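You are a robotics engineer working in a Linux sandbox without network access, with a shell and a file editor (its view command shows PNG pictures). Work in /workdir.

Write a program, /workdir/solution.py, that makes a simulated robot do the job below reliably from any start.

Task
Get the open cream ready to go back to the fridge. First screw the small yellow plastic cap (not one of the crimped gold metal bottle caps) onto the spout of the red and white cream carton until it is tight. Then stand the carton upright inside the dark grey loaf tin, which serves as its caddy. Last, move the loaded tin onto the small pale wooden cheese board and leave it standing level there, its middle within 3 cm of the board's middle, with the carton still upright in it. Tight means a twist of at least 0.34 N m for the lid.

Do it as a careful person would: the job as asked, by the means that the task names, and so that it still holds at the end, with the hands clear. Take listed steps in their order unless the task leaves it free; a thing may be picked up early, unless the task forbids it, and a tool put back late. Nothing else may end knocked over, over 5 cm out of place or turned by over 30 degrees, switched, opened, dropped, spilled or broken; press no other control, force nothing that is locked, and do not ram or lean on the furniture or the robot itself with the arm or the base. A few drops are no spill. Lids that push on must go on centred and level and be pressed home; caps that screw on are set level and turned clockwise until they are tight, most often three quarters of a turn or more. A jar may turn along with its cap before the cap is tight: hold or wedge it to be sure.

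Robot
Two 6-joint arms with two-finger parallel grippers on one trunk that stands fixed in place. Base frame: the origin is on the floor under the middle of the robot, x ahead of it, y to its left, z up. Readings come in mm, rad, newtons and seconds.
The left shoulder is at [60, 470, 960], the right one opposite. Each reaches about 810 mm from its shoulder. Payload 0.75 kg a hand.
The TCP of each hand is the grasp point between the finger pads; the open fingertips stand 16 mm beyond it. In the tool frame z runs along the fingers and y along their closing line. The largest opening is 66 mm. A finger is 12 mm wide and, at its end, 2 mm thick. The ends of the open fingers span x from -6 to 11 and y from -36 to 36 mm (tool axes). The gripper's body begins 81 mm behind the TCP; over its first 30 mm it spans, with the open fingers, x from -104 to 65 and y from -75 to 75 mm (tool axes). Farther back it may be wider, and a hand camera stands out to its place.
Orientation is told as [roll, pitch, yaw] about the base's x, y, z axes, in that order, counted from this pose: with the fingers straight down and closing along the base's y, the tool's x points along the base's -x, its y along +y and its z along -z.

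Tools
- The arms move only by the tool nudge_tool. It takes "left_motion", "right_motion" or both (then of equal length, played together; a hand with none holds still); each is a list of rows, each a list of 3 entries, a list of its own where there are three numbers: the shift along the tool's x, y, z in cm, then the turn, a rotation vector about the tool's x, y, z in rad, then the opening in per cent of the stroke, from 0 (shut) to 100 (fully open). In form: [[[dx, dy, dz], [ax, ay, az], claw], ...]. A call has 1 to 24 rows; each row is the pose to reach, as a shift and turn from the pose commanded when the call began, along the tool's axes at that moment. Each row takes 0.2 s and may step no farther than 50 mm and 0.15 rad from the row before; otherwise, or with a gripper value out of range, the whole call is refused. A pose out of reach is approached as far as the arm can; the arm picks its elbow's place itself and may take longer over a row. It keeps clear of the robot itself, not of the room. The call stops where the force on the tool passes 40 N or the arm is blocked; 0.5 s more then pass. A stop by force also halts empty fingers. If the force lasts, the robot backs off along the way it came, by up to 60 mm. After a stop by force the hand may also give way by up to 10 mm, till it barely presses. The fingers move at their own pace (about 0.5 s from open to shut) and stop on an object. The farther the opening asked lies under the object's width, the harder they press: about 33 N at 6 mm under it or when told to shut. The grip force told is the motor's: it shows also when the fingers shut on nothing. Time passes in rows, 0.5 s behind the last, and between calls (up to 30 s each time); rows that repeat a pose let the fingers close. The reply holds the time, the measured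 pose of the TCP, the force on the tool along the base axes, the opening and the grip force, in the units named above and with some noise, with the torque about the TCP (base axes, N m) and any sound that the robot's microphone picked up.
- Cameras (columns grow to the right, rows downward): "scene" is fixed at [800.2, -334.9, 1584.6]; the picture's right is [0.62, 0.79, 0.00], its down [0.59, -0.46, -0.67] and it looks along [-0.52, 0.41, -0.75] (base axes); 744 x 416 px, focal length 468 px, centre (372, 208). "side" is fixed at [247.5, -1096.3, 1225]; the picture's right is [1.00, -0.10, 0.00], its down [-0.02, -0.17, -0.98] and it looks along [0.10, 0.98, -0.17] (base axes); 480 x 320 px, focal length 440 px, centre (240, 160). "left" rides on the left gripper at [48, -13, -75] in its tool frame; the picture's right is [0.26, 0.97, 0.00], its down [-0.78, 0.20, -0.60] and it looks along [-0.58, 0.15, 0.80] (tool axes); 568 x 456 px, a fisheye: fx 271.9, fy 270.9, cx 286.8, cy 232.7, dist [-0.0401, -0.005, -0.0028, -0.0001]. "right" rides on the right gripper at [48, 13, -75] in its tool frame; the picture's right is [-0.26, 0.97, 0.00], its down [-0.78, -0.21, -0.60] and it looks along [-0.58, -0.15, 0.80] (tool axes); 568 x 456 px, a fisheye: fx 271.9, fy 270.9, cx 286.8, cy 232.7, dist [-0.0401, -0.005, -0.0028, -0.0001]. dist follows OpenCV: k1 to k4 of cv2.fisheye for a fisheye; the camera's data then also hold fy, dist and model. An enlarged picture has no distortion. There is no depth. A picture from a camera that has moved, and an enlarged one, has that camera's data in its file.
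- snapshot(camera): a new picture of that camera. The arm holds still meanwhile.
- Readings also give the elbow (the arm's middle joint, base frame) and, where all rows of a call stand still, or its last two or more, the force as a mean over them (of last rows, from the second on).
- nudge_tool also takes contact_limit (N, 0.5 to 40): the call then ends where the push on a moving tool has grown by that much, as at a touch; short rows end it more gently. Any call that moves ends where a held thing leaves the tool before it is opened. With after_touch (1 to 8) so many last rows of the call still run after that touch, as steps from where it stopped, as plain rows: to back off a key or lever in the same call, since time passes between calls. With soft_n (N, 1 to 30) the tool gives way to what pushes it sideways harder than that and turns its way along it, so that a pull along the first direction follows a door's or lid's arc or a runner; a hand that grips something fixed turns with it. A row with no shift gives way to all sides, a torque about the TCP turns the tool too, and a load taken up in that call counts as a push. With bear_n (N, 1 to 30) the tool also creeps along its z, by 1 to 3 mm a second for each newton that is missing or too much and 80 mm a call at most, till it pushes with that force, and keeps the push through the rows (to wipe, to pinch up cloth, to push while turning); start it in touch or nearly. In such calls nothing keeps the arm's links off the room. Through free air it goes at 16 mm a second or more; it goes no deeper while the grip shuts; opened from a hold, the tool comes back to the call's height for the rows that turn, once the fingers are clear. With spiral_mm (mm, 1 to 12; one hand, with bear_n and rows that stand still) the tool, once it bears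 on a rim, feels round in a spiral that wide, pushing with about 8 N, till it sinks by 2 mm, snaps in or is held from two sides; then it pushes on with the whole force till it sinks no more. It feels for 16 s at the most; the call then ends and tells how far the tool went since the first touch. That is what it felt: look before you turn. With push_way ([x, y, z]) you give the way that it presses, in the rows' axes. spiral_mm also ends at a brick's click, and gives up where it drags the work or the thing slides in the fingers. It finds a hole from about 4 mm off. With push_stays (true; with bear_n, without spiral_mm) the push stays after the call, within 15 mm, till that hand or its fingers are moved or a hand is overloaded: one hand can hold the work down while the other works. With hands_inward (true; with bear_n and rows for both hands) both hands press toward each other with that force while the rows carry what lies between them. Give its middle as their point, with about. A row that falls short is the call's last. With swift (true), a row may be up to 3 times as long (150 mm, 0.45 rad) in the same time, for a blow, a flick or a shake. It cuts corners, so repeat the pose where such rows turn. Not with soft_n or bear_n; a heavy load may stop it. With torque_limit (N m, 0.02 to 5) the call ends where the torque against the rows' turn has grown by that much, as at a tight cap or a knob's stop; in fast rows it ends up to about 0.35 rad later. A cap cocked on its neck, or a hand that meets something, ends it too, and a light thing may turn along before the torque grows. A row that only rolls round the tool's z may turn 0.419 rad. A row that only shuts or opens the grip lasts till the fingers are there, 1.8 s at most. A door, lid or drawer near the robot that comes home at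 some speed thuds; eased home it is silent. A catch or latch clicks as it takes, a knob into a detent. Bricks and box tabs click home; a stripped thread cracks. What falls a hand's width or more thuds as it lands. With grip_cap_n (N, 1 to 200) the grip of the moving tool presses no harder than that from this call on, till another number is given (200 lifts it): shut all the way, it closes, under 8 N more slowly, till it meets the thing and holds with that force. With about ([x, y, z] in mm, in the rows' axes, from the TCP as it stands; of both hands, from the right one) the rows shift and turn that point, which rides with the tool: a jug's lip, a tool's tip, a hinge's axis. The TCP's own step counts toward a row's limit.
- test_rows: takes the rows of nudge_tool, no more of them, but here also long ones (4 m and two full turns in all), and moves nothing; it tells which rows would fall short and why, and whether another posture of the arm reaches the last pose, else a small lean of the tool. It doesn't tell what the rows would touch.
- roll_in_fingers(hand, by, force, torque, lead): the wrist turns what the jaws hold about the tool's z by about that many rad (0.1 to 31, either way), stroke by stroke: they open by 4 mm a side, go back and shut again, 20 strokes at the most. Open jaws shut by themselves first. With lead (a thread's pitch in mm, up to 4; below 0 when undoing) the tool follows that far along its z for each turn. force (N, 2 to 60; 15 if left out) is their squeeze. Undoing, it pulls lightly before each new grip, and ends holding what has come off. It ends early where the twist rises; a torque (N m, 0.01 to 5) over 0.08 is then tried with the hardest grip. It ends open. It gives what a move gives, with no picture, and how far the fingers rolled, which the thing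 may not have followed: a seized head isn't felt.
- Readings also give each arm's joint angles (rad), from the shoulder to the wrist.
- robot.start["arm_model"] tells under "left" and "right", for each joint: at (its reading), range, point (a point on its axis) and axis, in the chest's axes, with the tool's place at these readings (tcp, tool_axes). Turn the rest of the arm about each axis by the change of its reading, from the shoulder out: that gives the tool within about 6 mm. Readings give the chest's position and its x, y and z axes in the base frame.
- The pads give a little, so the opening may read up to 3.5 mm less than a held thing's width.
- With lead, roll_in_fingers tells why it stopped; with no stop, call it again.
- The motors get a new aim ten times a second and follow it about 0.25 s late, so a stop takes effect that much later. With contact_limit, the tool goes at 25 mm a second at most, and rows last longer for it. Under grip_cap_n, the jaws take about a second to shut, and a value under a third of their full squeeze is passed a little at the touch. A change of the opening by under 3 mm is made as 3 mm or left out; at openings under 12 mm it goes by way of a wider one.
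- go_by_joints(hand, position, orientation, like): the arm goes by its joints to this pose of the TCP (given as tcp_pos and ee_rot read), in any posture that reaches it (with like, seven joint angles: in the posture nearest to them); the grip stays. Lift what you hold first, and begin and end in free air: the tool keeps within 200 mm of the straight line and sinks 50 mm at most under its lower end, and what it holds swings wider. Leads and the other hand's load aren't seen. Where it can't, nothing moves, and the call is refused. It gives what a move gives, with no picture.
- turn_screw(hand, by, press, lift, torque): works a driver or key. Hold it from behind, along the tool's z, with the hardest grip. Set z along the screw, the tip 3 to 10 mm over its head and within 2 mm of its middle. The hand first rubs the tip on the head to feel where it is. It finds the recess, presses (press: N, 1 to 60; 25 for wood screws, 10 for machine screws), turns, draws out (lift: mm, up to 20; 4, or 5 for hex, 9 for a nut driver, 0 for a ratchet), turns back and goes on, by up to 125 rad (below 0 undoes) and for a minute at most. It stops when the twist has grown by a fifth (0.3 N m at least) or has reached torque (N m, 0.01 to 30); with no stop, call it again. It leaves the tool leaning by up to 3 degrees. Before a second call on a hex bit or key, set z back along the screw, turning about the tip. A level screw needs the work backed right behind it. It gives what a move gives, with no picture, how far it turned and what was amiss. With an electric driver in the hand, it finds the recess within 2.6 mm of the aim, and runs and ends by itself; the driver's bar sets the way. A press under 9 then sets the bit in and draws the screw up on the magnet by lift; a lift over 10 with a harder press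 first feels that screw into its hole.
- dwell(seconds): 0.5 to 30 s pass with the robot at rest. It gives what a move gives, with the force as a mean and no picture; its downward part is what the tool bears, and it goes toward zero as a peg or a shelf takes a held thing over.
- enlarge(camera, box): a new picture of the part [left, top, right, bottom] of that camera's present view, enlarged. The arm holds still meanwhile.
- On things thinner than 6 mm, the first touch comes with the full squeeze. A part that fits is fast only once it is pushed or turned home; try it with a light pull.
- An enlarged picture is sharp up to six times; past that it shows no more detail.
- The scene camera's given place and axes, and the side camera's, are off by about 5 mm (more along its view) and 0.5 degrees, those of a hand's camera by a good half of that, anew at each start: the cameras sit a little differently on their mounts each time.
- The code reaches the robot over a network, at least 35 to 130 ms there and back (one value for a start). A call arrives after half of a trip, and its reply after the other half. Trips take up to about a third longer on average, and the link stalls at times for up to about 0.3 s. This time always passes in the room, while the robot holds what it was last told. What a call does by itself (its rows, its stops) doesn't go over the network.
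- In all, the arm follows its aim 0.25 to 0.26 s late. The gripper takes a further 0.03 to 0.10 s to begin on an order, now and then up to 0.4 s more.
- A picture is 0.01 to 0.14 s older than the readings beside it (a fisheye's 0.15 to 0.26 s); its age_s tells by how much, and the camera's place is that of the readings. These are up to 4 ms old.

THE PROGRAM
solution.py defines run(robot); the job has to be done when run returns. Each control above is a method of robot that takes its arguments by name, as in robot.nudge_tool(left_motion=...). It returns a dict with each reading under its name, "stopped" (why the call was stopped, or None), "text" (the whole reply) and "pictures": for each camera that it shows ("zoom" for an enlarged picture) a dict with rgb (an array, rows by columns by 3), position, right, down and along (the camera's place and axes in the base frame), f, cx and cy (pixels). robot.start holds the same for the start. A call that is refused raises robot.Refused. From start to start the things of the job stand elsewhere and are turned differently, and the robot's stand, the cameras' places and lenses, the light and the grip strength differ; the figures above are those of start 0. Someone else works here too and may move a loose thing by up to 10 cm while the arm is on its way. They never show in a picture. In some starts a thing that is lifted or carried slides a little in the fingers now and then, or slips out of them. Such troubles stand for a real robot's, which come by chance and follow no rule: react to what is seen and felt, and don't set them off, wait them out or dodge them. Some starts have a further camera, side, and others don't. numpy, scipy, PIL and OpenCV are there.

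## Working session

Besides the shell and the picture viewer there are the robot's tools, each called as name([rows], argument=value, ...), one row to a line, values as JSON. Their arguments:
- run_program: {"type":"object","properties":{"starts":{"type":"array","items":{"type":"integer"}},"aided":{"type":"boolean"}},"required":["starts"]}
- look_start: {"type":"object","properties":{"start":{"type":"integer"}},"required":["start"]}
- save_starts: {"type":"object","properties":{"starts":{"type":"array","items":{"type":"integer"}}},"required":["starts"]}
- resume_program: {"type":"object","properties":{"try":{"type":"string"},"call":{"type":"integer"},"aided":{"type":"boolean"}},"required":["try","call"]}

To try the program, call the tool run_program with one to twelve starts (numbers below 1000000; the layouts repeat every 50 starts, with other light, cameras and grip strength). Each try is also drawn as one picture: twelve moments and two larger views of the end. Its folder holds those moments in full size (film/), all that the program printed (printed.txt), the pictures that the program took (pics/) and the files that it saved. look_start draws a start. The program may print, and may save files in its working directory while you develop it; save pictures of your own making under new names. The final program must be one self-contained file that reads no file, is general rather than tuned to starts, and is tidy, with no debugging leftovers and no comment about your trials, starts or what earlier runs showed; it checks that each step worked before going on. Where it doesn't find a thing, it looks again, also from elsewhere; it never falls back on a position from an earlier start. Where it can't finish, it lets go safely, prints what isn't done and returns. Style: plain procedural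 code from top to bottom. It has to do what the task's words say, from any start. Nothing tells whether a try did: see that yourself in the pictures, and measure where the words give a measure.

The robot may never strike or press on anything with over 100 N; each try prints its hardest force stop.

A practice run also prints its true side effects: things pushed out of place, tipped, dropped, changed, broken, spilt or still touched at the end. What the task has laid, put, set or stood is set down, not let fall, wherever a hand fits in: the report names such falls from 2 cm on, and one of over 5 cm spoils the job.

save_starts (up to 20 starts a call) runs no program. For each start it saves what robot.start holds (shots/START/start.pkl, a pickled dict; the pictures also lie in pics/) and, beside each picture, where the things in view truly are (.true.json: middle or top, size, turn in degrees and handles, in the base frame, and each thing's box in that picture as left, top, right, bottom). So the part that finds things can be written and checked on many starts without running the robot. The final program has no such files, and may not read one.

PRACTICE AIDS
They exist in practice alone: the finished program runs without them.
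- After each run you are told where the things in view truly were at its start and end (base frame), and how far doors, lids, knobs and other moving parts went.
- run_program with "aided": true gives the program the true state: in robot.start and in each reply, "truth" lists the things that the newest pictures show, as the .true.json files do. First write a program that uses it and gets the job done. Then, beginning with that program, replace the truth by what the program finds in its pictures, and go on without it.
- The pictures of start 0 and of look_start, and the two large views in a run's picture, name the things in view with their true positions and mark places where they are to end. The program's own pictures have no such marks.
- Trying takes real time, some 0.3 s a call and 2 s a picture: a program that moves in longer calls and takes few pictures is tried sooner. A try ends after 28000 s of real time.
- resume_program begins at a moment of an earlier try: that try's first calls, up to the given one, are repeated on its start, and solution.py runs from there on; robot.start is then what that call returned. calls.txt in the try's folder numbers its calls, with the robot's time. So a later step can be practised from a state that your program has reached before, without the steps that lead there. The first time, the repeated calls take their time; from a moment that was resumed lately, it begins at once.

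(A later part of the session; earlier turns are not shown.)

```bash
cd /workdir && sed -n 461,830p solution.py
```

```text
def make_view(picture):
    """A picture with its lens and its camera's pose; hidden pixels are NaN in 'image'."""
    u, _, v = np.linalg.svd(np.column_stack([picture["right"], picture["down"], picture["along"]]))
    return {"rgb": picture["rgb"], "image": cv2.GaussianBlur(picture["rgb"].astype(np.float32), (0, 0), 0.7),
            "pose": (np.array(picture["position"], float), u @ v),
            "focal": np.array([picture["f"], picture.get("fy", picture["f"])]),
            "centre": np.array([picture["cx"], picture["cy"]]) - 0.5 * (picture.get("model") != "fisheye"),
            "dist": picture["dist"] if picture.get("model") == "fisheye" else None}


def to_pixels(view, points):
    """Pixels of points given in the camera's own axes."""
    if view["dist"] is None:
        scale = 1 / np.maximum(points[..., 2], 1e-3)
    else:
        radius = np.hypot(points[..., 0], points[..., 1]) + 1e-9
        angle = np.arctan2(radius, points[..., 2])
        a2, k = np.minimum(angle ** 2, 2.2), view["dist"]
        scale = angle * (1 + a2 * (k[0] + a2 * (k[1] + a2 * (k[2] + a2 * k[3])))) / radius
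    return view["centre"] + view["focal"] * points[..., :2] * scale[..., None]


def eye_pose(view, change=0.0):
    """The camera's real pose, as far as the errors of its arm or its stand are known."""
    offsets = view["owner"]["offsets"] + change
    if "hand" in view:
        return compose(true_pose(view["hand"], view["joints"], offsets), view["owner"]["mount"])
    return view["pose"][0] + offsets[:3], rot_about(offsets[3:]) @ view["pose"][1]


def project(view, points):
    p, R = eye_pose(view)
    return to_pixels(view, (np.asarray(points, float) - p) @ R)


def hide(view, points, rim=2):
    """Blank out what lies behind a convex body."""
    mask = np.zeros(view["rgb"].shape[:2], np.uint8)
    pixels = np.round(np.clip(project(view, points), -3000, 3000)).astype(np.int32)
    cv2.fillConvexPoly(mask, cv2.convexHull(pixels), 1)
    view["image"][cv2.dilate(mask, np.ones((2 * rim + 1, 2 * rim + 1), np.uint8)) > 0] = np.nan


def hide_load(view, hand):
    for name, held in arms[hand]["held"].items():
        hide(view, placed(compose(hand_pose(hand), held), thing_points(name)), 3)


def hand_view(hand, picture=None):
    """A picture of the hand's camera with the fingers blanked out."""
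    view = make_view(picture or state["robot"].snapshot(camera=hand)["pictures"][hand])
    view.update(owner=arms[hand], hand=hand, joints=read_joints(hand))
    rows, columns = np.indices(view["rgb"].shape[:2])
    view["image"][(np.hypot(columns - view["centre"][0], rows - view["centre"][1]) > 272) | (rows > 408)] = np.nan
    tip = np.array([[-2, -0.5, 16], [8.5, -0.5, 16], [8.5, 2.7, 16], [12.5, 10.5, -4], [16.5, 19, -23], [-11, 2, -12],
                    [-20, 4.5, -38], [-28, 6.5, -60], [22, 3.5, -28], [19, 24, -32]])
    root = np.array([[17, 17, -24], [22, 3.5, -28], [30, 4, -38], [29, 30, -42], [30, 4, -55], [-20, 4.5, -38],
                     [-28, 6.5, -60], [0, 40, -60], [28, 60, -62]])
    for side in (1, -1):
        for part in (tip, root):
            hide(view, placed(hand_pose(hand), (part + [0, opening(hand) / 2, 0]) * [1, side, 1]))
    return view


def room_view(camera, picture=None):
    """A picture of a fixed camera with the arms blanked out."""
    view = make_view(picture or state["robot"].snapshot(camera=camera)["pictures"][camera])
    view["owner"] = cameras[camera]
    ball = block((-32, 32), (-32, 32), (-32, 32))
    for hand in arms:
        p, R = tool = hand_pose(hand)
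        joints = [SHOULDER[hand], reading(hand, "elbow"), p - 200 * R[:, 2]]
        for a, b in zip(joints, joints[1:]):
            hide(view, np.vstack([a + ball, b + ball]))
        for part in HAND_PARTS + np.split(finger_points(opening(hand)), 2):
            hide(view, placed(tool, part))
        hide_load(view, hand)
    return view


def enlarged_view(names):
    """An enlarged picture of the scene camera around these things, or of all the table in reach if one is lost."""
    whole = dict(make_view(state["robot"].start["pictures"]["scene"]), owner=cameras["scene"])
    places = [[[x, y, TABLE] for x in (270, 740) for y in (-460, 460)] if name in state["lost"] else
              things[name]["pose"][0] + (SIZE[name][0] + 110) * np.array(list(product((-1, 1), (-1, 1), (0, 0.5)))) for name in names]
    pixels, size = project(whole, np.vstack(places)), np.array(whole["rgb"].shape[1::-1])
    box = [int(value) for value in (*np.clip(pixels.min(0), 0, size - 60), *np.clip(pixels.max(0), 60, size))]
    return room_view("scene", state["robot"].enlarge(camera="scene", box=box)["pictures"]["zoom"])


# ---------------------------------------------------------------- fitting outlines to pictures

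def edge_peaks(image, pixels, normals, kinds, reach):
    """The four best edges of the right kind along each normal: offsets, strengths, and which points show.

    Points do not show where they are hidden, or where the light burns the picture out."""
    step = max(0.5, reach / 20)
    offsets = np.arange(-reach - 2 * step, reach + 2.5 * step, step)
    grid = pixels[:, None] + offsets[None, :, None] * normals[:, None]
    along = normals[:, None, ::-1] * [-1, 1]
    colour = 12 + sum(cv2.remap(image, (grid + side * along).astype(np.float32), None, cv2.INTER_LINEAR,
                                borderValue=(np.nan,) * 3) for side in (-1.2, 0, 1.2)) / 3
    r, g, b = np.moveaxis(np.log(colour), 2, 0)
    cues = np.array([np.log(colour.sum(2)), r - g, r - b, 2 * g - r - b])
    light, red, warm, yellow = (cues[..., 2:] - cues[..., :-2]) / min(1.0, step)
    response = np.choose(kinds.astype(int)[:, None], [np.sqrt(light ** 2 + 2 * red ** 2 + 2 * warm ** 2), -red, red,
                                                      light, -light, -yellow, 2 * warm + 0.3 * np.abs(light)])
    response = np.maximum(response, 0)
    before, here, after = response[:, :-2], response[:, 1:-1], response[:, 2:]
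    peaks = np.where((here > before) & (here >= after), here, 0)
    best = np.argsort(-peaks, axis=1)[:, :4]
    a, strength, c = (np.nan_to_num(np.take_along_axis(m, best, 1)) for m in (before, peaks, after))
    where = offsets[2:-2][best] + step * np.clip(0.5 * (a - c) / (a - 2 * strength + c - 1e-9), -0.5, 0.5)
    weight = strength ** 2 / (strength ** 2 + 0.07 ** 2) * np.sqrt(strength / (strength[:, :1] + 1e-9))
    burnt = (colour[..., 0].min(1) > 258) & (weight[:, 0] < 0.5)
    return where, weight, np.isfinite(here[:, here.shape[1] // 2]) & ~burnt


def agreement(edge, match, seen):
    """How well an outline met edges, lengthwise or crosswise, whichever is worse; less if little of it is in view."""
    weights = seen * (1 - edge[:, 3:5].T ** 2)
    overall = match[seen].sum() / max(seen.sum(), 1)
    return float(np.min((weights @ match + 3 * overall) / (weights.sum(1) + 3)) * min(1.0, seen.mean() / 0.4))


def fit_outlines(view, outlines, place, size, tries=150):
    """Find the parameters (unit normal beforehand) at which the outlines lie on the picture's edges.

    place(x) gives each outline's pose in the camera's axes. Returns x, its covariance and each outline's score."""
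    x, unit, reach = np.zeros(size), np.eye(size), None
    for _ in range(4):
        poses = place(x)
        edges = [outline(-R.T @ p) for outline, (p, R) in zip(outlines, poses)]

        def pixels_at(poses, column=None):
            return to_pixels(view, np.vstack([(e[:, :3] + (0.1 * e[:, column:column + 3] if column else 0)) @ R.T + p
                                              for e, (p, R) in zip(edges, poses)]))

        pixels = pixels_at(poses)
        normals = (pixels_at(poses, 3) - pixels)[:, ::-1] * [1, -1]
        normals /= np.linalg.norm(normals, axis=1)[:, None] + 1e-12
        normals *= np.where(np.sum(normals * (pixels_at(poses, 6) - pixels), axis=1) < 0, -1, 1)[:, None]
        J = np.column_stack([100 * np.sum(normals * (pixels_at(place(x + 0.01 * e)) - pixels), axis=1) for e in unit])
        fine = max(0.6, 0.45 * view["focal"][0] / min(np.linalg.norm(p) for p, _ in poses))
        reach = max(5 * fine, reach / 2.7) if reach else float(np.clip(2.5 * np.percentile(np.linalg.norm(J, axis=1), 70), 6, 48))
        where, weight, seen = edge_peaks(view["image"], pixels, normals, np.concatenate([e[:, 9] for e in edges]), reach)
        steps = np.random.default_rng(0).normal(size=(tries, size))
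        steps[0], tries = 0, 1
        for blur in np.geomspace(reach / 3, max(fine, reach / 12), 8):
            miss = where - (steps @ J.T)[..., None]
            match = weight * np.exp(-0.5 * (miss / blur) ** 2)
            total = match.sum(2)
            stiffness = total / (total + 0.3) / (2 * blur) ** 2
            information = (J.T * stiffness[:, None]) @ J + unit
            pull = (stiffness * (match * miss).sum(2) / (total + 1e-9)) @ J - x - steps
            steps = steps + np.linalg.solve(information, pull[..., None])[..., 0]
        best = np.argmax(match.max(2).sum(1) - np.sum((x + steps) ** 2, axis=1))
        x = x + steps[best]
    cuts = np.cumsum([len(e) for e in edges])[:-1]
    scores = [agreement(*part) for part in zip(edges, np.split(match[best].max(1), cuts), np.split(seen, cuts))]
    return x, np.linalg.inv(information[best]), scores


def calibrate_mount(hand, picture):
    """Find where the camera really sits on the hand from the open fingers in its picture."""
    view = make_view(picture)
    view["image"] += 60
    p, R = relative(read_pose(hand), view["pose"])

    def mount(x):
        return p + R @ (x[:3] * [2.0, 2.0, 4.5]), rot_about(0.004 * x[3:]) @ R

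    x, _, [score] = fit_outlines(view, [finger_outline], lambda x: [relative(mount(x), ORIGIN)], 6)
    if score > arms[hand]["mount_score"]:
        arms[hand].update(mount=mount(x), mount_score=score)


def measure_load(view):
    """Find how the cap or the carton really sits in the hand that took this picture; False if it does not show."""
    arm = view["owner"]
    name = arm["load"]
    outline, sags, spread = {"cap": (cap_outline, [0], np.array([2.0, 0.5, 2.5, 0.0, 0.0, 0.0])),
                             "carton": (carton_outline, [0, 12, 24], np.array([4.0, 1.5, 4.0, 0.02, 0.05, 0.02]))}[name]
    fits = []
    for sag in sags:
        guess = shifted(arm["held"][name], -sag * hand_pose(view["hand"])[1][2])

        def slid(x):
            return compose((spread[:3] * x[:3], rot_about(spread[3:] * x[3:])), guess)

        x, _, [score] = fit_outlines(view, [outline], lambda x: [relative(arm["mount"], slid(x))], 6)
        fits.append((score - 0.1 * bool(sag), slid(x)))
    score, held = best_of(fits)
    if score > IN_HAND[name]:
        arm["held"] = {name: held}
    return score > IN_HAND[name]


# ---------------------------------------------------------------- one joint estimate of the errors and the things' poses

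def unhidden(name, edge, pose, eye):
    """Mark the points of a thing's outline that lie behind the carton or the tin, so that they are left out."""
    points, eye = placed(pose, edge[:, :3]), placed(pose, eye)
    blocked = np.zeros(len(edge), bool)
    for other in {"carton", "tin"} & set(standing()) - {name}:
        (a, b, top), (p, R) = SIZE[other], things[other]["pose"]
        rise = np.maximum(p[2] + top - points[:, 2], 0) / np.maximum(eye[2] - points[:, 2], 1)
        ray = (points + np.linspace(0, 1, 7)[:, None, None] * rise[:, None] * (eye - points) - p) @ R
        taper = TIN_SLOPE * np.maximum(top - 8 - ray[..., 2], 0) * (other == "tin")
        within = (np.abs(ray[..., 0]) < a - taper) & (np.abs(ray[..., 1]) < b - taper)
        blocked |= (within != within[0]).any(0) | within[0] & (ray[0, :, 2] < 2)
    edge = edge.copy()
    edge[blocked, :3] += 1e5 * UP
    return edge


def moved_by(pose, change):
    return pose[0] + [change[0], change[1], 0.0], rot_z(change[2]) @ pose[1]


def standing():
    """The poses of the things that are known and in no hand."""
    return {name: thing["pose"] for name, thing in things.items()
            if thing["pose"] is not None and name not in (*arms["left"]["held"], *arms["right"]["held"])}


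def pose_of(name):
    for hand, arm in arms.items():
        if name in arm["held"]:
            return compose(hand_pose(hand), arm["held"][name])
    return things[name]["pose"]


def board_covered():
    board, tin = pose_of("board"), pose_of("tin")
    return bool(board and tin and np.all(np.abs(relative(board, tin)[0][:2]) < [170, 105]))


def inside(p, name):
    return bool(np.all(np.abs((p - things[name]["pose"][0]) @ things[name]["pose"][1])[:2] < SIZE[name][:2]))


def level_at(name, p):
    """The height of what a thing at this place stands on."""
    if name not in ("tin", "board") and "tin" in standing() and inside(p, "tin"):
        return things["tin"]["pose"][0][2] + TIN_FLOOR
    return TABLE + BOARD_HEIGHT * (name != "board" and "board" in standing() and inside(p, "board"))


def tie(covariance, name, owner, link, spread, turn):
    """From now on a thing's errors are those that it takes from an arm or camera by this link, and some of its own."""
    slots = things[name]["slots"]
    covariance[slots] = link @ covariance[owner["slots"]]
    covariance[:, slots] = covariance[:, owner["slots"]] @ link.T
    covariance[slots, slots] += np.array([spread, spread, turn]) ** 2


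def link_of(pose_for, size):
    """How a pose's place and turn on the table follow the errors of an arm or camera."""
    p, R = pose_for(np.zeros(size))
    poses = [pose_for(1e-4 * e) for e in np.eye(size)]
    return np.array([[q[0] - p[0], q[1] - p[1], yaw_of((q, S @ R.T))] for q, S in poses]).T / 1e-4


def sight_link(view, name, pose):
    top = shifted(pose, SIZE[name][2] * UP)
    seen = relative(eye_pose(view), top)

    def pose_for(change):
        eye = eye_pose(view, change)
        p, R = compose(eye, seen)
        return eye[0] + (p - eye[0]) * (top[0][2] - eye[0][2]) / (p[2] - eye[0][2]), R

    return link_of(pose_for, len(view["owner"]["slots"]))


def measure(view, names, guesses=None):
    """Fit things near their known poses, or near fresh guesses, together with the errors of the camera's pose."""
    owner, guesses = view["owner"], guesses or {}
    covariance = state["covariance"].copy()
    covariance[owner["slots"], owner["slots"]] += owner["drift"] ** 2
    for name in names:
        covariance[things[name]["slots"], things[name]["slots"]] += np.array([0.8, 0.8, 0.008]) ** 2
        if name in guesses:
            tie(covariance, name, owner, sight_link(view, name, guesses[name]), 7.0, 0.07)
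    slots = np.concatenate([owner["slots"]] + [things[name]["slots"] for name in names])
    root, count = np.linalg.cholesky(covariance[np.ix_(slots, slots)]), len(owner["slots"])
    poses = [guesses.get(name, things[name]["pose"]) for name in names]

    def place(x):
        change = root @ x
        eye = eye_pose(view, change[:count])
        return [relative(eye, moved_by(pose, own)) for pose, own in zip(poses, change[count:].reshape(-1, 3))]

    def outline(name, pose):
        return lambda eye: unhidden(name, things[name]["outline"](eye), pose, eye)

    x, spread, scores = fit_outlines(view, [outline(*item) for item in zip(names, poses)], place, len(slots))
    gain = covariance[:, slots] @ np.linalg.inv(root).T
    return {"guesses": guesses, "change": gain @ x, "covariance": covariance - gain @ (np.eye(len(x)) - spread) @ gain.T,
            "score": dict(zip(names, scores)), "seen at": {name: compose(eye_pose(view), pose) for name, pose in zip(names, place(x))}}


def accept(result):
    state["covariance"] = result["covariance"]
    for owner in [*arms.values(), *cameras.values()]:
        owner["offsets"] = owner["offsets"] + result["change"][owner["slots"]]
    for name, thing in things.items():
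        pose = result["guesses"].get(name, thing["pose"])
        thing["pose"] = pose and moved_by(pose, result["change"][thing["slots"]])


def arm_covariance(hand):
    """Beforehand the joints' zero points may be off by degrees, but the TCP by little while the fingers point down."""
    covariance = np.diag(np.append(np.radians([1.3, 1.3, 1.3, 3.0, 2.4, 3.0]), [6.0, 6.0, 5.0]) ** 2)
    q = inverse(hand, at_height(0.3 * SHOULDER[hand], 980) + [340, 0, 0], DOWN)
    J = np.hstack([jacobian(hand, q), np.eye(3)])
    return covariance - covariance @ J.T @ np.linalg.solve(J @ covariance @ J.T + 6.0 ** 2 * np.eye(3), J @ covariance)


def set_up(robot):
    state.update(robot=robot, reply=robot.start, cap="off", stood=False, lost=set(SIZE), troubles=0)
    blocks = []

    def slots(covariance):
        blocks.append(covariance)
        return sum(len(block) for block in blocks[:-1]) + np.arange(len(covariance))

    for hand in SHOULDER:
        picture = robot.start["pictures"][hand]
        arms[hand] = {"claw": 100.0, "load": None, "held": {}, "weight": 0.0, "offsets": np.zeros(9), "slots": slots(arm_covariance(hand)),
                      "drift": np.array([0.001, 0.001, 0.001, 0.003, 0.003, 0.003, 1.2, 1.2, 1.2]),
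                      "mount": relative(read_pose(hand), make_view(picture)["pose"]), "mount_score": 0.5}
        reset_aim(hand, resting_aim(hand, read_joints(hand), 0.0))
        calibrate_mount(hand, picture)
    for camera in ("scene", "side"):
        if camera in robot.start["pictures"]:
            along = make_view(robot.start["pictures"][camera])["pose"][1][:, 2]
            cameras[camera] = {"offsets": np.zeros(6), "drift": np.array([1.0, 1.0, 1.0, 0.0, 0.0, 0.0]), "slots": slots(
                block_diag(5.0 ** 2 * np.eye(3) + 9.0 ** 2 * np.outer(along, along), 0.009 ** 2 * np.eye(3)))}
    for name, outline in (("cap", cap_outline), ("carton", open_carton_outline), ("tin", tin_outline), ("board", board_outline),
                          ("fallen carton", fallen_carton_outline)):
        things[name] = {"outline": outline, "pose": None, "slots": slots(np.eye(3))}
    state["covariance"] = block_diag(*blocks)


# ---------------------------------------------------------------- searching a picture for a thing

FOUND = {"cap": 0.55, "carton": 0.35, "tin": 0.5, "board": 0.42, "fallen carton": 0.4}
RIM_MATCH = {"cap": 0.25, "carton": 0.25, "tin": 0.3, "board": 0.3, "fallen carton": 0.25}
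IN_HAND = {"cap": 0.3, "carton": 0.28}
STILL_THERE = {"cap": 0.38, "carton": 0.3, "tin": 0.45, "board": 0.4, "fallen carton": 0.35}
BURNT = 6.63
CELL = 2.5
GRID = np.stack(np.meshgrid(np.arange(200, 800, CELL), np.arange(-520, 520, CELL), indexing="ij"), -1)


def colour_cues(image):
    r, g, b = np.moveaxis(np.log(image + 12), -1, 0)
    return {"red": r - g, "grey": b - r, "yellow": 2 * g - r - b, "light": np.log(image.sum(-1) + 36)}


def slopes(cue, soft):
    """The cue's gradient, with all strong edges counting alike."""
    smooth = cv2.GaussianBlur(cue, (7, 7), 1.0)
    gradient = np.nan_to_num(np.array(np.gradient(smooth)))
    return gradient / np.sqrt(np.sum(gradient ** 2, axis=0) + soft ** 2)
```

```bash
cd /workdir && sed -n 831,1330p solution.py
```

```text
def stamp(points, values):
    """A small image with these values at these points around its middle."""
    half = int(np.abs(points[:, :2]).max() / CELL) + 4
    kernel = np.zeros((2 * half + 1, 2 * half + 1), np.float32)
    np.add.at(kernel, tuple(np.round(points[:, :2] / CELL + half).astype(int).T), values / len(points))
    return cv2.GaussianBlur(kernel, (0, 0), 0.7)


def doubled(x, y):
    """A direction at twice its angle, so that opposite directions count alike."""
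    return np.array([x * x - y * y, 2 * x * y])


def rim_match(cue, soft, rim, turns, rule):
    """How well a rim fits at each place, and at which turn; the cue "falls" off at it, or just "changes".

    Where it "falls all round", the worse of ends and sides counts, so that the grain of wood does not pass for it."""
    gradient, ends, scores = -slopes(cue, soft).astype(np.float32), np.abs(rim[:, 6]) > 0.7, []
    gradient = doubled(*gradient) if rule == "changes" else gradient
    for turn in turns:
        points, out = rim[:, :3] @ rot_z(turn).T, rot_z(turn)[:2] @ rim[:, 6:9].T
        out = doubled(*out) if rule == "changes" else out
        scores.append(np.min([sum(cv2.filter2D(gradient[k], -1, stamp(points[part], out[k, part]), borderType=cv2.BORDER_CONSTANT)
                                  for k in (0, 1)) for part in ((ends, ~ends) if rule == "falls all round" else (ends | ~ends,))], axis=0))
    return np.max(scores, axis=0), turns[np.argmax(scores, axis=0)]


def worth_searching(view, name, top):
    """The places on the table that this picture shows steeply enough and to which the thing may have got.

    Unless it is lost, it has at most been pushed aside."""
    eye = eye_pose(view)[0]
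    places = (np.linalg.norm(GRID - eye[:2], axis=2) < 2.6 * (eye[2] - top)) & (np.abs(GRID[..., 1]) < 440)
    places &= (GRID[..., 0] > (360 if name == "board" else 290)) & (GRID[..., 0] < 720)
    if name == "cap":
        places &= np.linalg.norm(GRID - SHOULDER["left"][:2], axis=2) < 690
    if name not in state["lost"]:
        places &= np.linalg.norm(GRID - things[name]["pose"][0][:2], axis=2) < 140
    return places


def candidates(view, name, level):
    """The best few poses at which the rim of the thing's top and its colour match the picture, seen from above."""
    carton_rim = np.vstack([box_edge(27.6, 27.6, 0, ANY, 14, 14, 2), circle_edge(16.5, 0, ANY, 40) * [1, 1, 1, 1, 1, 1, -1, -1, 1, 1]])
    top, rim, turns, cues = {
        "cap": (8.0, circle_edge(CAP_RADIUS, 0, ANY), [0.0], [("yellow", 0.05, "falls")]),
        "carton": (CARTON_TOP, carton_rim, np.arange(0, 90, 7.5), [("red", 0.05, "falls")]),
        "tin": (TIN_HEIGHT - 1, box_edge(*(TIN_HALF - 4), 0, ANY, 80, 40, 10), np.arange(0, 180, 4.5), [("light", 0.04, "changes")]),
        "board": (BOARD_HEIGHT - 2, box_edge(*(BOARD_HALF - 2.5), 0, ANY, 70, 45, 4), np.arange(0, 180, 4.5),
                  [("yellow", 0.012, "falls"), ("light", 0.02, "falls all round")]),
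        "fallen carton": (2 * CARTON_HALF, box_edge(CARTON_TOP / 2, CARTON_HALF, 0, ANY, 44, 20, 2), np.arange(0, 180, 6.0),
                          [("not wood", 0.015, "falls"), ("grey", 0.02, "falls")])}[name]
    pixels = project(view, np.dstack([GRID, np.full(GRID.shape[:2], level + top)])).astype(np.float32)
    colours = colour_cues(cv2.remap(view["image"], pixels, None, cv2.INTER_LINEAR, borderValue=(np.nan,) * 3))
    colours["not wood"] = np.minimum(np.abs(colours["red"] - np.median(colours["red"][np.isfinite(colours["red"])])), 0.25)
    found = []
    for colour, soft, rule in cues:
        match, turn = rim_match(colours[colour], soft, rim, np.radians(turns), rule)
        match[~worth_searching(view, name, level + top)] = -1
        fitting = []
        for _ in range(30):
            cell = np.unravel_index(np.argmax(match), match.shape)
            p = at_height(GRID[cell], level_at(name, at_height(GRID[cell], level)))
            if match[cell] < RIM_MATCH[name] or len(fitting) >= 4:
                break
            if abs(p[2] - level) < 6 and has_its_colour(view, name, (p, rot_z(turn[cell]))):
                fitting.append((float(match[cell]), (p, rot_z(turn[cell]))))
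            match[np.linalg.norm(GRID - GRID[cell], axis=2) < 15] = -1
        found += fitting
    return found + [(match, (p, R @ rot_z(np.pi))) for match, (p, R) in found if name == "fallen carton"]


def colours_at(view, pose, points):
    """The colour cues at a thing's points; NaN where they are hidden."""
    pixels = project(view, placed(pose, np.array(points)[:, :3])).astype(np.float32)
    return colour_cues(cv2.remap(view["image"], pixels[None], None, cv2.INTER_LINEAR, borderValue=(np.nan,) * 3)[0])


def typical(values, rank=50):
    """A percentile of the values that are in view; NaN if hardly any are."""
    values = values[np.isfinite(values)]
    return np.percentile(values, rank) if len(values) > 3 else np.nan


def has_its_colour(view, name, pose):
    """Tell whether a thing at this pose has the right colour, by itself and beside the table's wood."""
    a, b, top = SIZE[name]
    size = {"cap": 0.65, "carton": 0.8, "fallen carton": 0.75}.get(name, 0.55)
    ring = colours_at(view, pose, box_edge(size * a, size * b, top - 3 * (name == "cap"), ANY, 12, 12, 0))
    wood = colours_at(view, ORIGIN, list(product(range(360, 700, 20), range(-400, 400, 20), [TABLE])))
    own = {cue: typical(ring[cue]) for cue in ring}
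    more = {cue: own[cue] - typical(wood[cue]) for cue in ring}
    white = (ring["grey"] > typical(wood["grey"]) + 0.25) & (np.abs(ring["yellow"]) < 0.1) & (ring["light"] > typical(wood["light"]) - 0.2)
    return {"cap": own["red"] > -0.07 and typical(ring["yellow"], 85) > 0.12,
            "carton": more["red"] > 0.3,
            "fallen carton": white.mean() > 0.3,
            "tin": own["grey"] > -0.5 and own["yellow"] < 0.1 and more["light"] < -0.1,
            "board": more["light"] > 0.07 and more["red"] < -0.02}[name]


def shows_print_and_cap(view, pose):
    """Tell whether a carton lying at this pose has red print on its upper face and the yellow cap at its front end."""
    face = colours_at(view, pose, list(product(np.linspace(-56, 56, 15), np.linspace(-22, 22, 7), [2 * CARTON_HALF])))
    cap = colours_at(view, pose, list(product((66, 69, 72), range(-6, 7, 3), [CARTON_HALF + 11])))
    return typical(face["red"], 97) > typical(face["red"], 30) + 0.35 and typical(cap["yellow"], 70) > 0.22


def stands_out(view, name, pose):
    """Tell whether the cap or the board differs from what lies beside it on each side that shows, and three do."""
    (a, b, top), eye = SIZE[name], relative(pose, eye_pose(view))[0]
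    if name == "cap":
        within, beside = np.vstack([circle_edge(6, top, ANY, 16), circle_edge(12, 6, ANY)]), box_edge(21, 21, top, ANY, 12, 12, 8)
    else:
        within, beside = box_edge(a - 12, b - 12, top, ANY, 12, 12, 0), box_edge(a + 12, b + 12, top, ANY, 12, 12, 24)
    beside[facing(beside, eye) > 0, 2] = 0
    within, beside = (colours_at(view, pose, unhidden(name, edge, pose, eye)) for edge in (within, beside))
    if name == "cap":
        contrast = typical(within["yellow"], 85) - beside["yellow"]
    else:
        contrast = sum(sign * (within[cue] - beside[cue]) for cue, sign in (("yellow", 1), ("light", 1), ("red", -1)))
        contrast[beside["light"] > BURNT] = np.nan
    sides = np.array([typical(side) for side in np.split(contrast, 4)])
    return np.sum(sides > 0.12) >= 3 and not np.any(sides <= 0.12)


def bears_its_marks(view, name, pose):
    """A closer check, once the outline is fitted, of the things for which others could be taken."""
    if name == "fallen carton":
        return shows_print_and_cap(view, pose)
    return name not in ("cap", "board") or stands_out(view, name, pose)


def search(view, name, rival=0.0):
    """Look all over a picture for a thing; tell whether it was found, and with a clearly better score than a rival's."""
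    options = []
    for level in [TABLE] + [TABLE + BOARD_HEIGHT] * (name != "board" and things[name]["pose"] is not None):
        for match, pose in candidates(view, name, level):
            result = measure(view, [name], {name: pose})
            if result["score"][name] > FOUND[name] and bears_its_marks(view, name, result["seen at"][name]):
                options.append((match + 2 * result["score"][name], result))
    found = best_of(options)[1]
    if found is None or found["score"][name] < rival + 0.06:
        return False
    accept(found)
    return True


def see(view, wanted, also=()):
    """Measure things in a picture where they are expected, and search it for the wanted ones that are not there.

    A fixed camera sees things whole, so its picture is searched in any case: that mends a wrong first sighting."""
    names = [name for name in (*wanted, *also) if name in standing() and not (name == "board" and board_covered())]
    while names:
        result = measure(view, names)
        for name in [name for name in wanted if name in names]:
            freer = measure(view, names, {**result["guesses"], name: things[name]["pose"]})
            if freer["score"][name] > max(result["score"][name] + 0.05, FOUND[name]):
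                result = freer
        good = [name for name in names if result["score"][name] > STILL_THERE[name]]
        if good == names:
            accept(result)
            break
        names = good
    seen = []
    for name in wanted:
        if name in names and "hand" not in view:
            search(view, name, result["score"][name])
        if name in names or search(view, name):
            seen.append(name)
    if "carton" in set(wanted) & state["lost"] - set(seen) and state["cap"] != "off" and search(view, "fallen carton"):
        things["carton"]["pose"] = None
        seen += ["carton", "fallen carton"]
    state["lost"] -= set(seen)
    return seen


# ---------------------------------------------------------------- room for the hands

OTHER = {"left": "right", "right": "left"}
MIRROR = {"left": 1.0, "right": -1.0}


def distance_to(points, name, pose):
    local = (points - pose[0]) @ pose[1]
    nearest = np.inf
    for box in np.array(BOXES[name], float):
        beyond = np.abs(local - box.mean(1)) - (box[:, 1] - box[:, 0]) / 2
        nearest = min(nearest, np.min(np.linalg.norm(np.maximum(beyond, 0), axis=1) + np.minimum(beyond.max(1), 0)))
    return nearest


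def obstacles(hand, *left_out):
    """The poses of all that this hand must keep clear of."""
    poses = {name: pose_of(name) for name in things if pose_of(name) and name not in arms[hand]["held"]}
    poses["hand"] = hand_pose(OTHER[hand])
    return without(poses, *left_out)


def without(poses, *names):
    return {name: pose for name, pose in poses.items() if name not in names}


def room(points, poses):
    return min([distance_to(points, name, pose) for name, pose in poses.items()] + [200.0])


def grasp_room(tool, width, name, poses):
    """The least gap around a hand at a grasp; the fingers may touch the thing that they take."""
    body = placed(tool, HAND_BODY)
    return min(room(body, poses), room(placed(tool, finger_points(width)), without(poses, name)), body[:, 2].min() - TABLE)


def ease_of(hand, *tools):
    """How far the arm is from its limits, and from being stretched, at the worst of these poses.

    Stretched, it reads its own friction as a large force and stops."""
    joints = np.array([joints_for(hand, *tool) for tool in tools])
    return min(slack(joints), 0.45 * (joints[:, 2].min() - 0.68))


def tool_for(pose, held):
    """The hand's pose that puts a thing, held at this pose in the hand, at a pose in the room."""
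    return compose(pose, relative(held, ORIGIN))


def backed_off(tool, distance):
    return shifted(tool, -distance * tool[1][:, 2])


def route(hand, goal, width=0.0, margin=12.0):
    """Poses that lead to a goal and keep the hand and its load clear of all known things; None if there are none."""
    start, poses = hand_pose(hand), obstacles(hand)
    points = np.vstack([HAND_BODY, finger_points(max(opening(hand), width)),
                        *(placed(held, thing_points(name)) for name, held in arms[hand]["held"].items())])
    least = min(margin, room(placed(start, points), poses) - 2, room(placed(goal, points), poses) - 2)
    floor = min(TABLE + margin, placed(start, points)[:, 2].min() - 2, placed(goal, points)[:, 2].min() - 2)

    def over(pose, z, back):
        inward = rot_z(bearing(hand, pose[0]))[:, 0]
        return at_height(pose[0], max(z, pose[0][2])) - back * inward, pose[1]

    def upright(pose):
        return pose[0], rot_about(np.cross(pose[1][:, 2], -UP) * 0.8) @ pose[1]

    ways = [[goal]]
    middle, across = (start[0] + goal[0]) / 2, np.cross(UP, goal[0] - start[0]) / (flat(goal[0] - start[0]) + 1e-9)
    for aside in (40, -40, 80, -80):
        if (middle + aside * across)[0] > min(start[0][0], goal[0][0]):
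            ways += [[(middle + aside * across, R), goal] for R in (start[1], goal[1])]
    for z in np.minimum(max(start[0][2], goal[0][2]) + np.array([0, 18, 40, 70, 100, 140, 190]), 1110):
        for back in (0,) if arms[hand]["load"] else (0, 60, 130):
            a, b = over(start, z, back), over(goal, z, back)
            ways += [[b, goal], [a, goal], [a, b, goal]]
            if arms[hand]["load"] is None and z > 1000:
                ways += [[a, upright(a), upright(b), b, goal]]
    options, bent = [], min(1.1, joints_for(hand, *start)[2], joints_for(hand, *goal)[2]) - 0.08
    for way in ways:
        path = plan(hand, start, way, 25.0, 0.15 * (len(way) == 1 and slack(joints_for(hand, *goal)) < 0))
        if path is not None:
            swept = np.vstack([placed(true_pose(hand, q), points) for q in path])
            if swept[:, 2].min() >= floor and room(swept, poses) >= least:
                options.append((min(q[2] for q in path), way))
                if options[-1][0] > bent:
                    break
    return best_of(options)[1]


def go(hand, *poses, **options):
    """Make a short move; after a stop try once more, as the joints' friction alone may read as too much force."""
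    for way in (poses, poses[-1:]):
        stopped = move(hand, *way, **options)
        check_hold(hand)
        if not stopped:
            return
    raise Trouble(f"the {hand} hand was stopped: {stopped}")


def travel(hand, goal, width=None, pace=35.0):
    """Go to a pose around all known things, with whatever the hand holds."""
    for slower in (1.0, 0.6, 0.4):
        way = route(hand, goal, width or 0.0)
        if way is None:
            raise Trouble(f"the {hand} hand has no free way to {np.round(goal[0])}")
        stopped = move(hand, *way, width=width, pace=slower * pace)
        check_hold(hand)
        if not stopped:
            return
    raise Trouble(f"the {hand} hand was stopped: {stopped}")


# ---------------------------------------------------------------- grasps

CAP_WIDTH, TIN_WIDTH = 42.0, 34.0
OVER_RIM = TIN_HEIGHT + 16


def cap_grasp(pose, heading, lean=0.0):
    R = pointing(heading, lean)
    return pose[0] + (1.0 + 4 * np.cos(lean) + 7 * np.sin(lean)) * UP - R @ [0.5, 0, 12], R


def carton_grasp(pose, heading, lean, roll):
    R = pointing(heading, lean, roll)
    return pose[0] + 90 * UP - R @ [2, 0, 6], R


def hold_grasp(pose, heading):
    """From the side, camera on top, shallow enough to leave the spout to the other hand."""
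    return pose[0] + 90 * UP - 18 * rot_z(heading)[:, 0], pointing(heading, 1.2, np.pi)


def tin_grasp(pose, hand, side, along, lean):
    """Astride a long wall, sloping with it and leaning along it, with the camera on the inner side."""
    R = pose[1] @ rot_about([-TIN_SLOPE * side, 0, 0]) @ pointing(0.0, lean, np.pi * (side * MIRROR[hand] < 0))
    return placed(pose, np.array([along, side * 50.5, TIN_HEIGHT - 33])) - R @ [3, 0, TIP], R


def best_of(options, works=lambda choice: True):
    """Of pairs (merit, choice), the one with the greatest merit that works. A merit of 1 means ample margins, 0 none."""
    return next((option for option in sorted(options, key=lambda option: -option[0]) if works(option[1])), (-1.0, None))


def can_carry(hand, pose, tool, goal):
    """Tell whether the joints allow a thing that is gripped at this pose to go straight to a goal."""
    return leg(hand, shifted(tool, 16 * UP), shifted(compose(goal, relative(pose, tool)), 16 * UP), 25.0, 0.0) is not None


def best_cap_grasp(pose, poses, lean=0.0):
    options = []
    for turn in np.radians(np.arange(-165, 166, 15) if lean == 0 else np.arange(-90, 91, 15)):
        tool = cap_grasp(pose, bearing("left", pose[0]) + turn, lean)
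        merit = min(ease_of("left", tool, backed_off(tool, 50)) / 0.15, 1.5)
        if merit > 0:
            merit = min(merit, grasp_room(tool, CAP_WIDTH, "cap", poses) / 14)
        options.append((merit - 0.05 * abs(turn), tool))
    return best_of(options)


def hold_merit(pose, heading, poses):
    """How well the right hand can hold a carton that stands here, with the left hand above it unless its cap is tight."""
    tool = hold_grasp(pose, heading)
    merit = min(ease_of("right", tool, backed_off(tool, 90), shifted(tool, 90 * UP)) / 0.17, 1.5)
    if state["cap"] != "tight":
        merit = min(merit, ease_of("left", (pose[0] + (SPOUT_TOP + 35) * UP, pointing(bearing("left", pose[0])))) / 0.17)
    if merit > 0:
        merit = min(merit, *(grasp_room(backed_off(tool, back), STROKE, "carton", poses) / 16 for back in (0, 45, 90)))
    return merit


def cap_merit(pose, heading, poses):
    """How well the cap can be picked up while the carton is held here."""
    if "cap" not in poses:
        return 1.5
    return best_cap_grasp(poses["cap"], {**poses, "carton": pose, "hand": hold_grasp(pose, heading)})[0]


def best_hold(pose, poses):
    """The right hand's grasp on the carton where it stands; for screwing it has to come from the robot's right."""
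    headings = 0.5 + wrap(yaw_of(pose) - 0.5, np.pi / 2) + np.pi / 2 * np.arange(4 if state["cap"] == "tight" else 1)
    return best_of((min(hold_merit(pose, heading, poses), cap_merit(pose, heading, poses)), hold_grasp(pose, heading))
                   for heading in headings)


def work_spots(poses):
    """Places and turns at which the carton could be held, the best first."""
    front = min(poses["tin"][0][0] - 10, things["carton"]["pose"][0][0])
    corners, spots = thing_points("carton")[::3], []
    for x in front + np.arange(0, 100, 14):
        for y in np.arange(20, 230, 14):
            for heading in np.radians([15, 25, 35, 42, 48]):
                pose = (np.array([x, y, TABLE]), rot_z(heading))
                merit = room(placed(pose, corners), poses) / 22
                if merit > 0.4:
                    spots.append((min(merit, hold_merit(pose, heading, poses)), pose))
    return sorted((spot for spot in spots if spot[0] > 0.4), key=lambda spot: -spot[0])


def best_work_spot(poses):
    best = (-1.0, None)
    for merit, pose in work_spots(poses):
        if merit <= best[0] or best[0] > 1.0:
            break
        if "cap" not in poses or flat(pose[0] - poses["cap"][0]) > 70:
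            best = best_of([best, (min(merit, cap_merit(pose, yaw_of(pose), poses)), pose)])
    return best


def best_carton_move(pose, target, poses):
    """A grasp with which the left hand can take the carton to a target, and the target turned to suit."""
    options = []
    for quarter in range(4):
        for lean in (0.0, 0.25, 0.5, 0.7, 0.95, 1.2):
            for roll in (0.0, np.pi):
                tool = carton_grasp(pose, yaw_of(pose) + quarter * np.pi / 2, lean, roll)
                merit = min(ease_of("left", tool, backed_off(tool, 70), shifted(tool, 45 * UP)) / 0.2,
                            grasp_room(tool, STROKE, "carton", poses) / 14, 1.3)
                for turn in np.arange(4) * np.pi / 2 if merit > 0 else ():
                    goal = (target[0], target[1] @ rot_z(turn))
                    end = compose(goal, relative(pose, tool))
                    swing = abs(joints_for("left", *end)[5] - joints_for("left", *tool)[5])
                    options.append((min(merit, ease_of("left", end, backed_off(end, 70)) / 0.2,
                                        grasp_room(end, STROKE, "carton", without(poses, "carton")) / 14)
                                    - 0.2 * lean - 0.05 * swing - 0.02 * roll, (tool, goal)))
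    return best_of(options, lambda choice: can_carry("left", pose, *choice))


def lying_grasps(pose, poses, along, leans):
    """Merit, hand and pose of grasps across the fallen carton, this far from its middle and leaning toward its foot."""
    grasps = []
    for hand in arms:
        for lean in leans:
            for roll in (0.0, np.pi):
                tool = placed(pose, np.array([along, 0.0, CARTON_HALF + 6])), pointing(yaw_of(pose) + np.pi, lean, roll)
                grasps.append((min(ease_of(hand, tool, backed_off(tool, 80), shifted(tool, 60 * UP)) / 0.2,
                                   grasp_room(tool, STROKE, "fallen carton", poses) / 8, 1.3), hand, tool))
    return sorted((grasp for grasp in grasps if grasp[0] > 0), key=lambda grasp: -grasp[0])


def best_raising(pose, poses):
    """A hand and a grasp with which to stand the fallen carton up where it lies, and how it is then to stand."""
    options, lying, others = [], compose(pose, LYING), without(poses, "fallen carton")
    for merit, hand, tool in lying_grasps(pose, poses, 16.0, (0.15, 0.4, 0.6, 0.8, 1.0)):
        for turn in np.radians(np.arange(-160, 181, 20)):
            goal = (pose[0], pose[1] @ rot_z(turn))
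            end = compose(goal, relative(lying, tool))
            options.append((min(merit, ease_of(hand, end, backed_off(end, 80)) / 0.2, grasp_room(end, STROKE, "carton", others) / 10)
                            - 0.05 * abs(turn), (hand, tool, goal)))
    return best_of([option for option in options if option[0] > 0], lambda choice: can_carry(choice[0], lying, *choice[1:]))


def best_relaying(pose, poses):
    """A hand and a grasp with which to move the fallen carton, and a place where it can then be stood up."""
    options, corners, others = [], thing_points("fallen carton")[::3], without(poses, "fallen carton")
    for merit, hand, tool in lying_grasps(pose, poses, 0.0, np.linspace(-0.9, 0.9, 7))[:4]:
        for x in poses["tin"][0][0] + np.array([15, 50]):
            for y in np.arange(-280, 281, 40):
                for turn in np.radians(np.arange(-90, 91, 30)):
                    goal = (np.array([x, y, TABLE]), pose[1] @ rot_z(turn))
                    end = compose(goal, relative(pose, tool))
                    fit = min(ease_of(hand, end, backed_off(end, 80)) / 0.2, room(placed(goal, corners), others) / 35)
                    if fit > 0.3:
                        options.append((min(merit, fit, grasp_room(end, STROKE, "fallen carton", others) / 10) + 0.1 * min(fit, 1.5)
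                                        - 0.0005 * flat(goal[0] - pose[0]) - 0.05 * abs(turn), (hand, tool, goal)))
    return best_of(options, lambda choice: can_carry(choice[0], pose, *choice[1:]) and best_raising(choice[2], others)[0] > 0.6)


def best_cap_move(poses, spot):
    """A grasp with which the left hand can move the cap, and a place for it that is well away from the carton's spot."""
    pose = things["cap"]["pose"]
    merit, tool = best_of((merit - 0.5 * lean, tool) for lean in (0.0, 0.3, 0.55)
                          for merit, tool in [best_cap_grasp(pose, poses, lean)])
    options = []
    for x in max(spot[0][0], 370) + np.array([0, 35, 70, 110]):
        for y in spot[0][1] + np.array([130, 160, 190, 220, 260]):
            p = np.array([x, y, TABLE])
            goal = (p, rot_z(bearing("left", p) - bearing("left", pose[0])) @ pose[1])
            end = compose(goal, relative(pose, tool))
            options.append((min(merit, ease_of("left", end) / 0.15, grasp_room(end, CAP_WIDTH, "cap", without(poses, "cap")) / 20,
                                cap_merit(spot, yaw_of(spot), {**poses, "cap": goal})) - 0.0005 * flat(p - pose[0]), (tool, goal)))
    return best_of(options)


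def best_tin_move(pose, target, poses):
    """A hand and its grasp on a long wall, as near the load's middle as there is room, to take the tin to a target.

    An arm that reaches far can still hold the loaded tin, but it can hardly lift it."""
    balance, options = 0.4 * relative(pose, poses["carton"])[0][0] * inside(poses["carton"][0], "tin"), []
    goal = (target[0], rot_z(wrap(yaw_of(target) - yaw_of(pose), np.pi)) @ pose[1])
    for hand in ("right", "left"):
        side = 1.0 if pose[1][:, 1] @ (SHOULDER[hand] - pose[0] - [400, 0, 0]) > 0 else -1.0
        for along in np.arange(-60, 61, 10):
            for lean in np.linspace(-0.75, 0.75, 11):
                tool = tin_grasp(pose, hand, side, along, lean)
                end = compose(goal, relative(pose, tool))
                first, last = joints_for(hand, *tool), joints_for(hand, *end)
                merit = min(ease_of(hand, tool, backed_off(tool, 90), shifted(end, 20 * UP), backed_off(end, 70)) / 0.2, 1.2)
                if merit > 0 and abs(last[5] - first[5]) < 3:
                    merit = min(merit, *(grasp_room(backed_off(tool, back), TIN_WIDTH, "tin", poses) / 10 for back in (0, 30, 60)))
                    merit *= np.interp(first[1], [0.45, 0.65], [1.0, 0.45])
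                    options.append((merit - 0.01 * abs(along - balance) - 0.2 * abs(lean), (hand, tool, goal)))
    return best_of(options)


def on_board():
    return shifted(things["board"]["pose"], BOARD_HEIGHT * UP)


def place_to_rise(pose, held, poses):
    """Where the right hand can raise the carton: well in from the table's edge, as far as there is room and reach."""
    options = []
    for inward, aside, turn in product(range(10, 111, 10), range(-45, 31, 15), (-0.3, -0.15, 0.0, 0.3, 0.6)):
        goal = (pose[0] + [inward, aside, 0], rot_z(turn) @ pose[1])
        tool = shifted(tool_for(goal, held), 16 * UP)
        if goal[0][0] < poses["board"][0][0] - 90 and min(
                ease_of("right", tool, shifted(tool, 80 * UP)) / 0.125, grasp_room(tool, STROKE, "carton", poses) / 14,
                room(placed(goal, thing_points("carton")), poses) / 20) > 1:
            options.append((inward - 0.15 * abs(aside) - 15 * abs(turn), goal))
    return best_of(options, lambda goal: route("right", shifted(tool_for(goal, held), 16 * UP)))[1]
```

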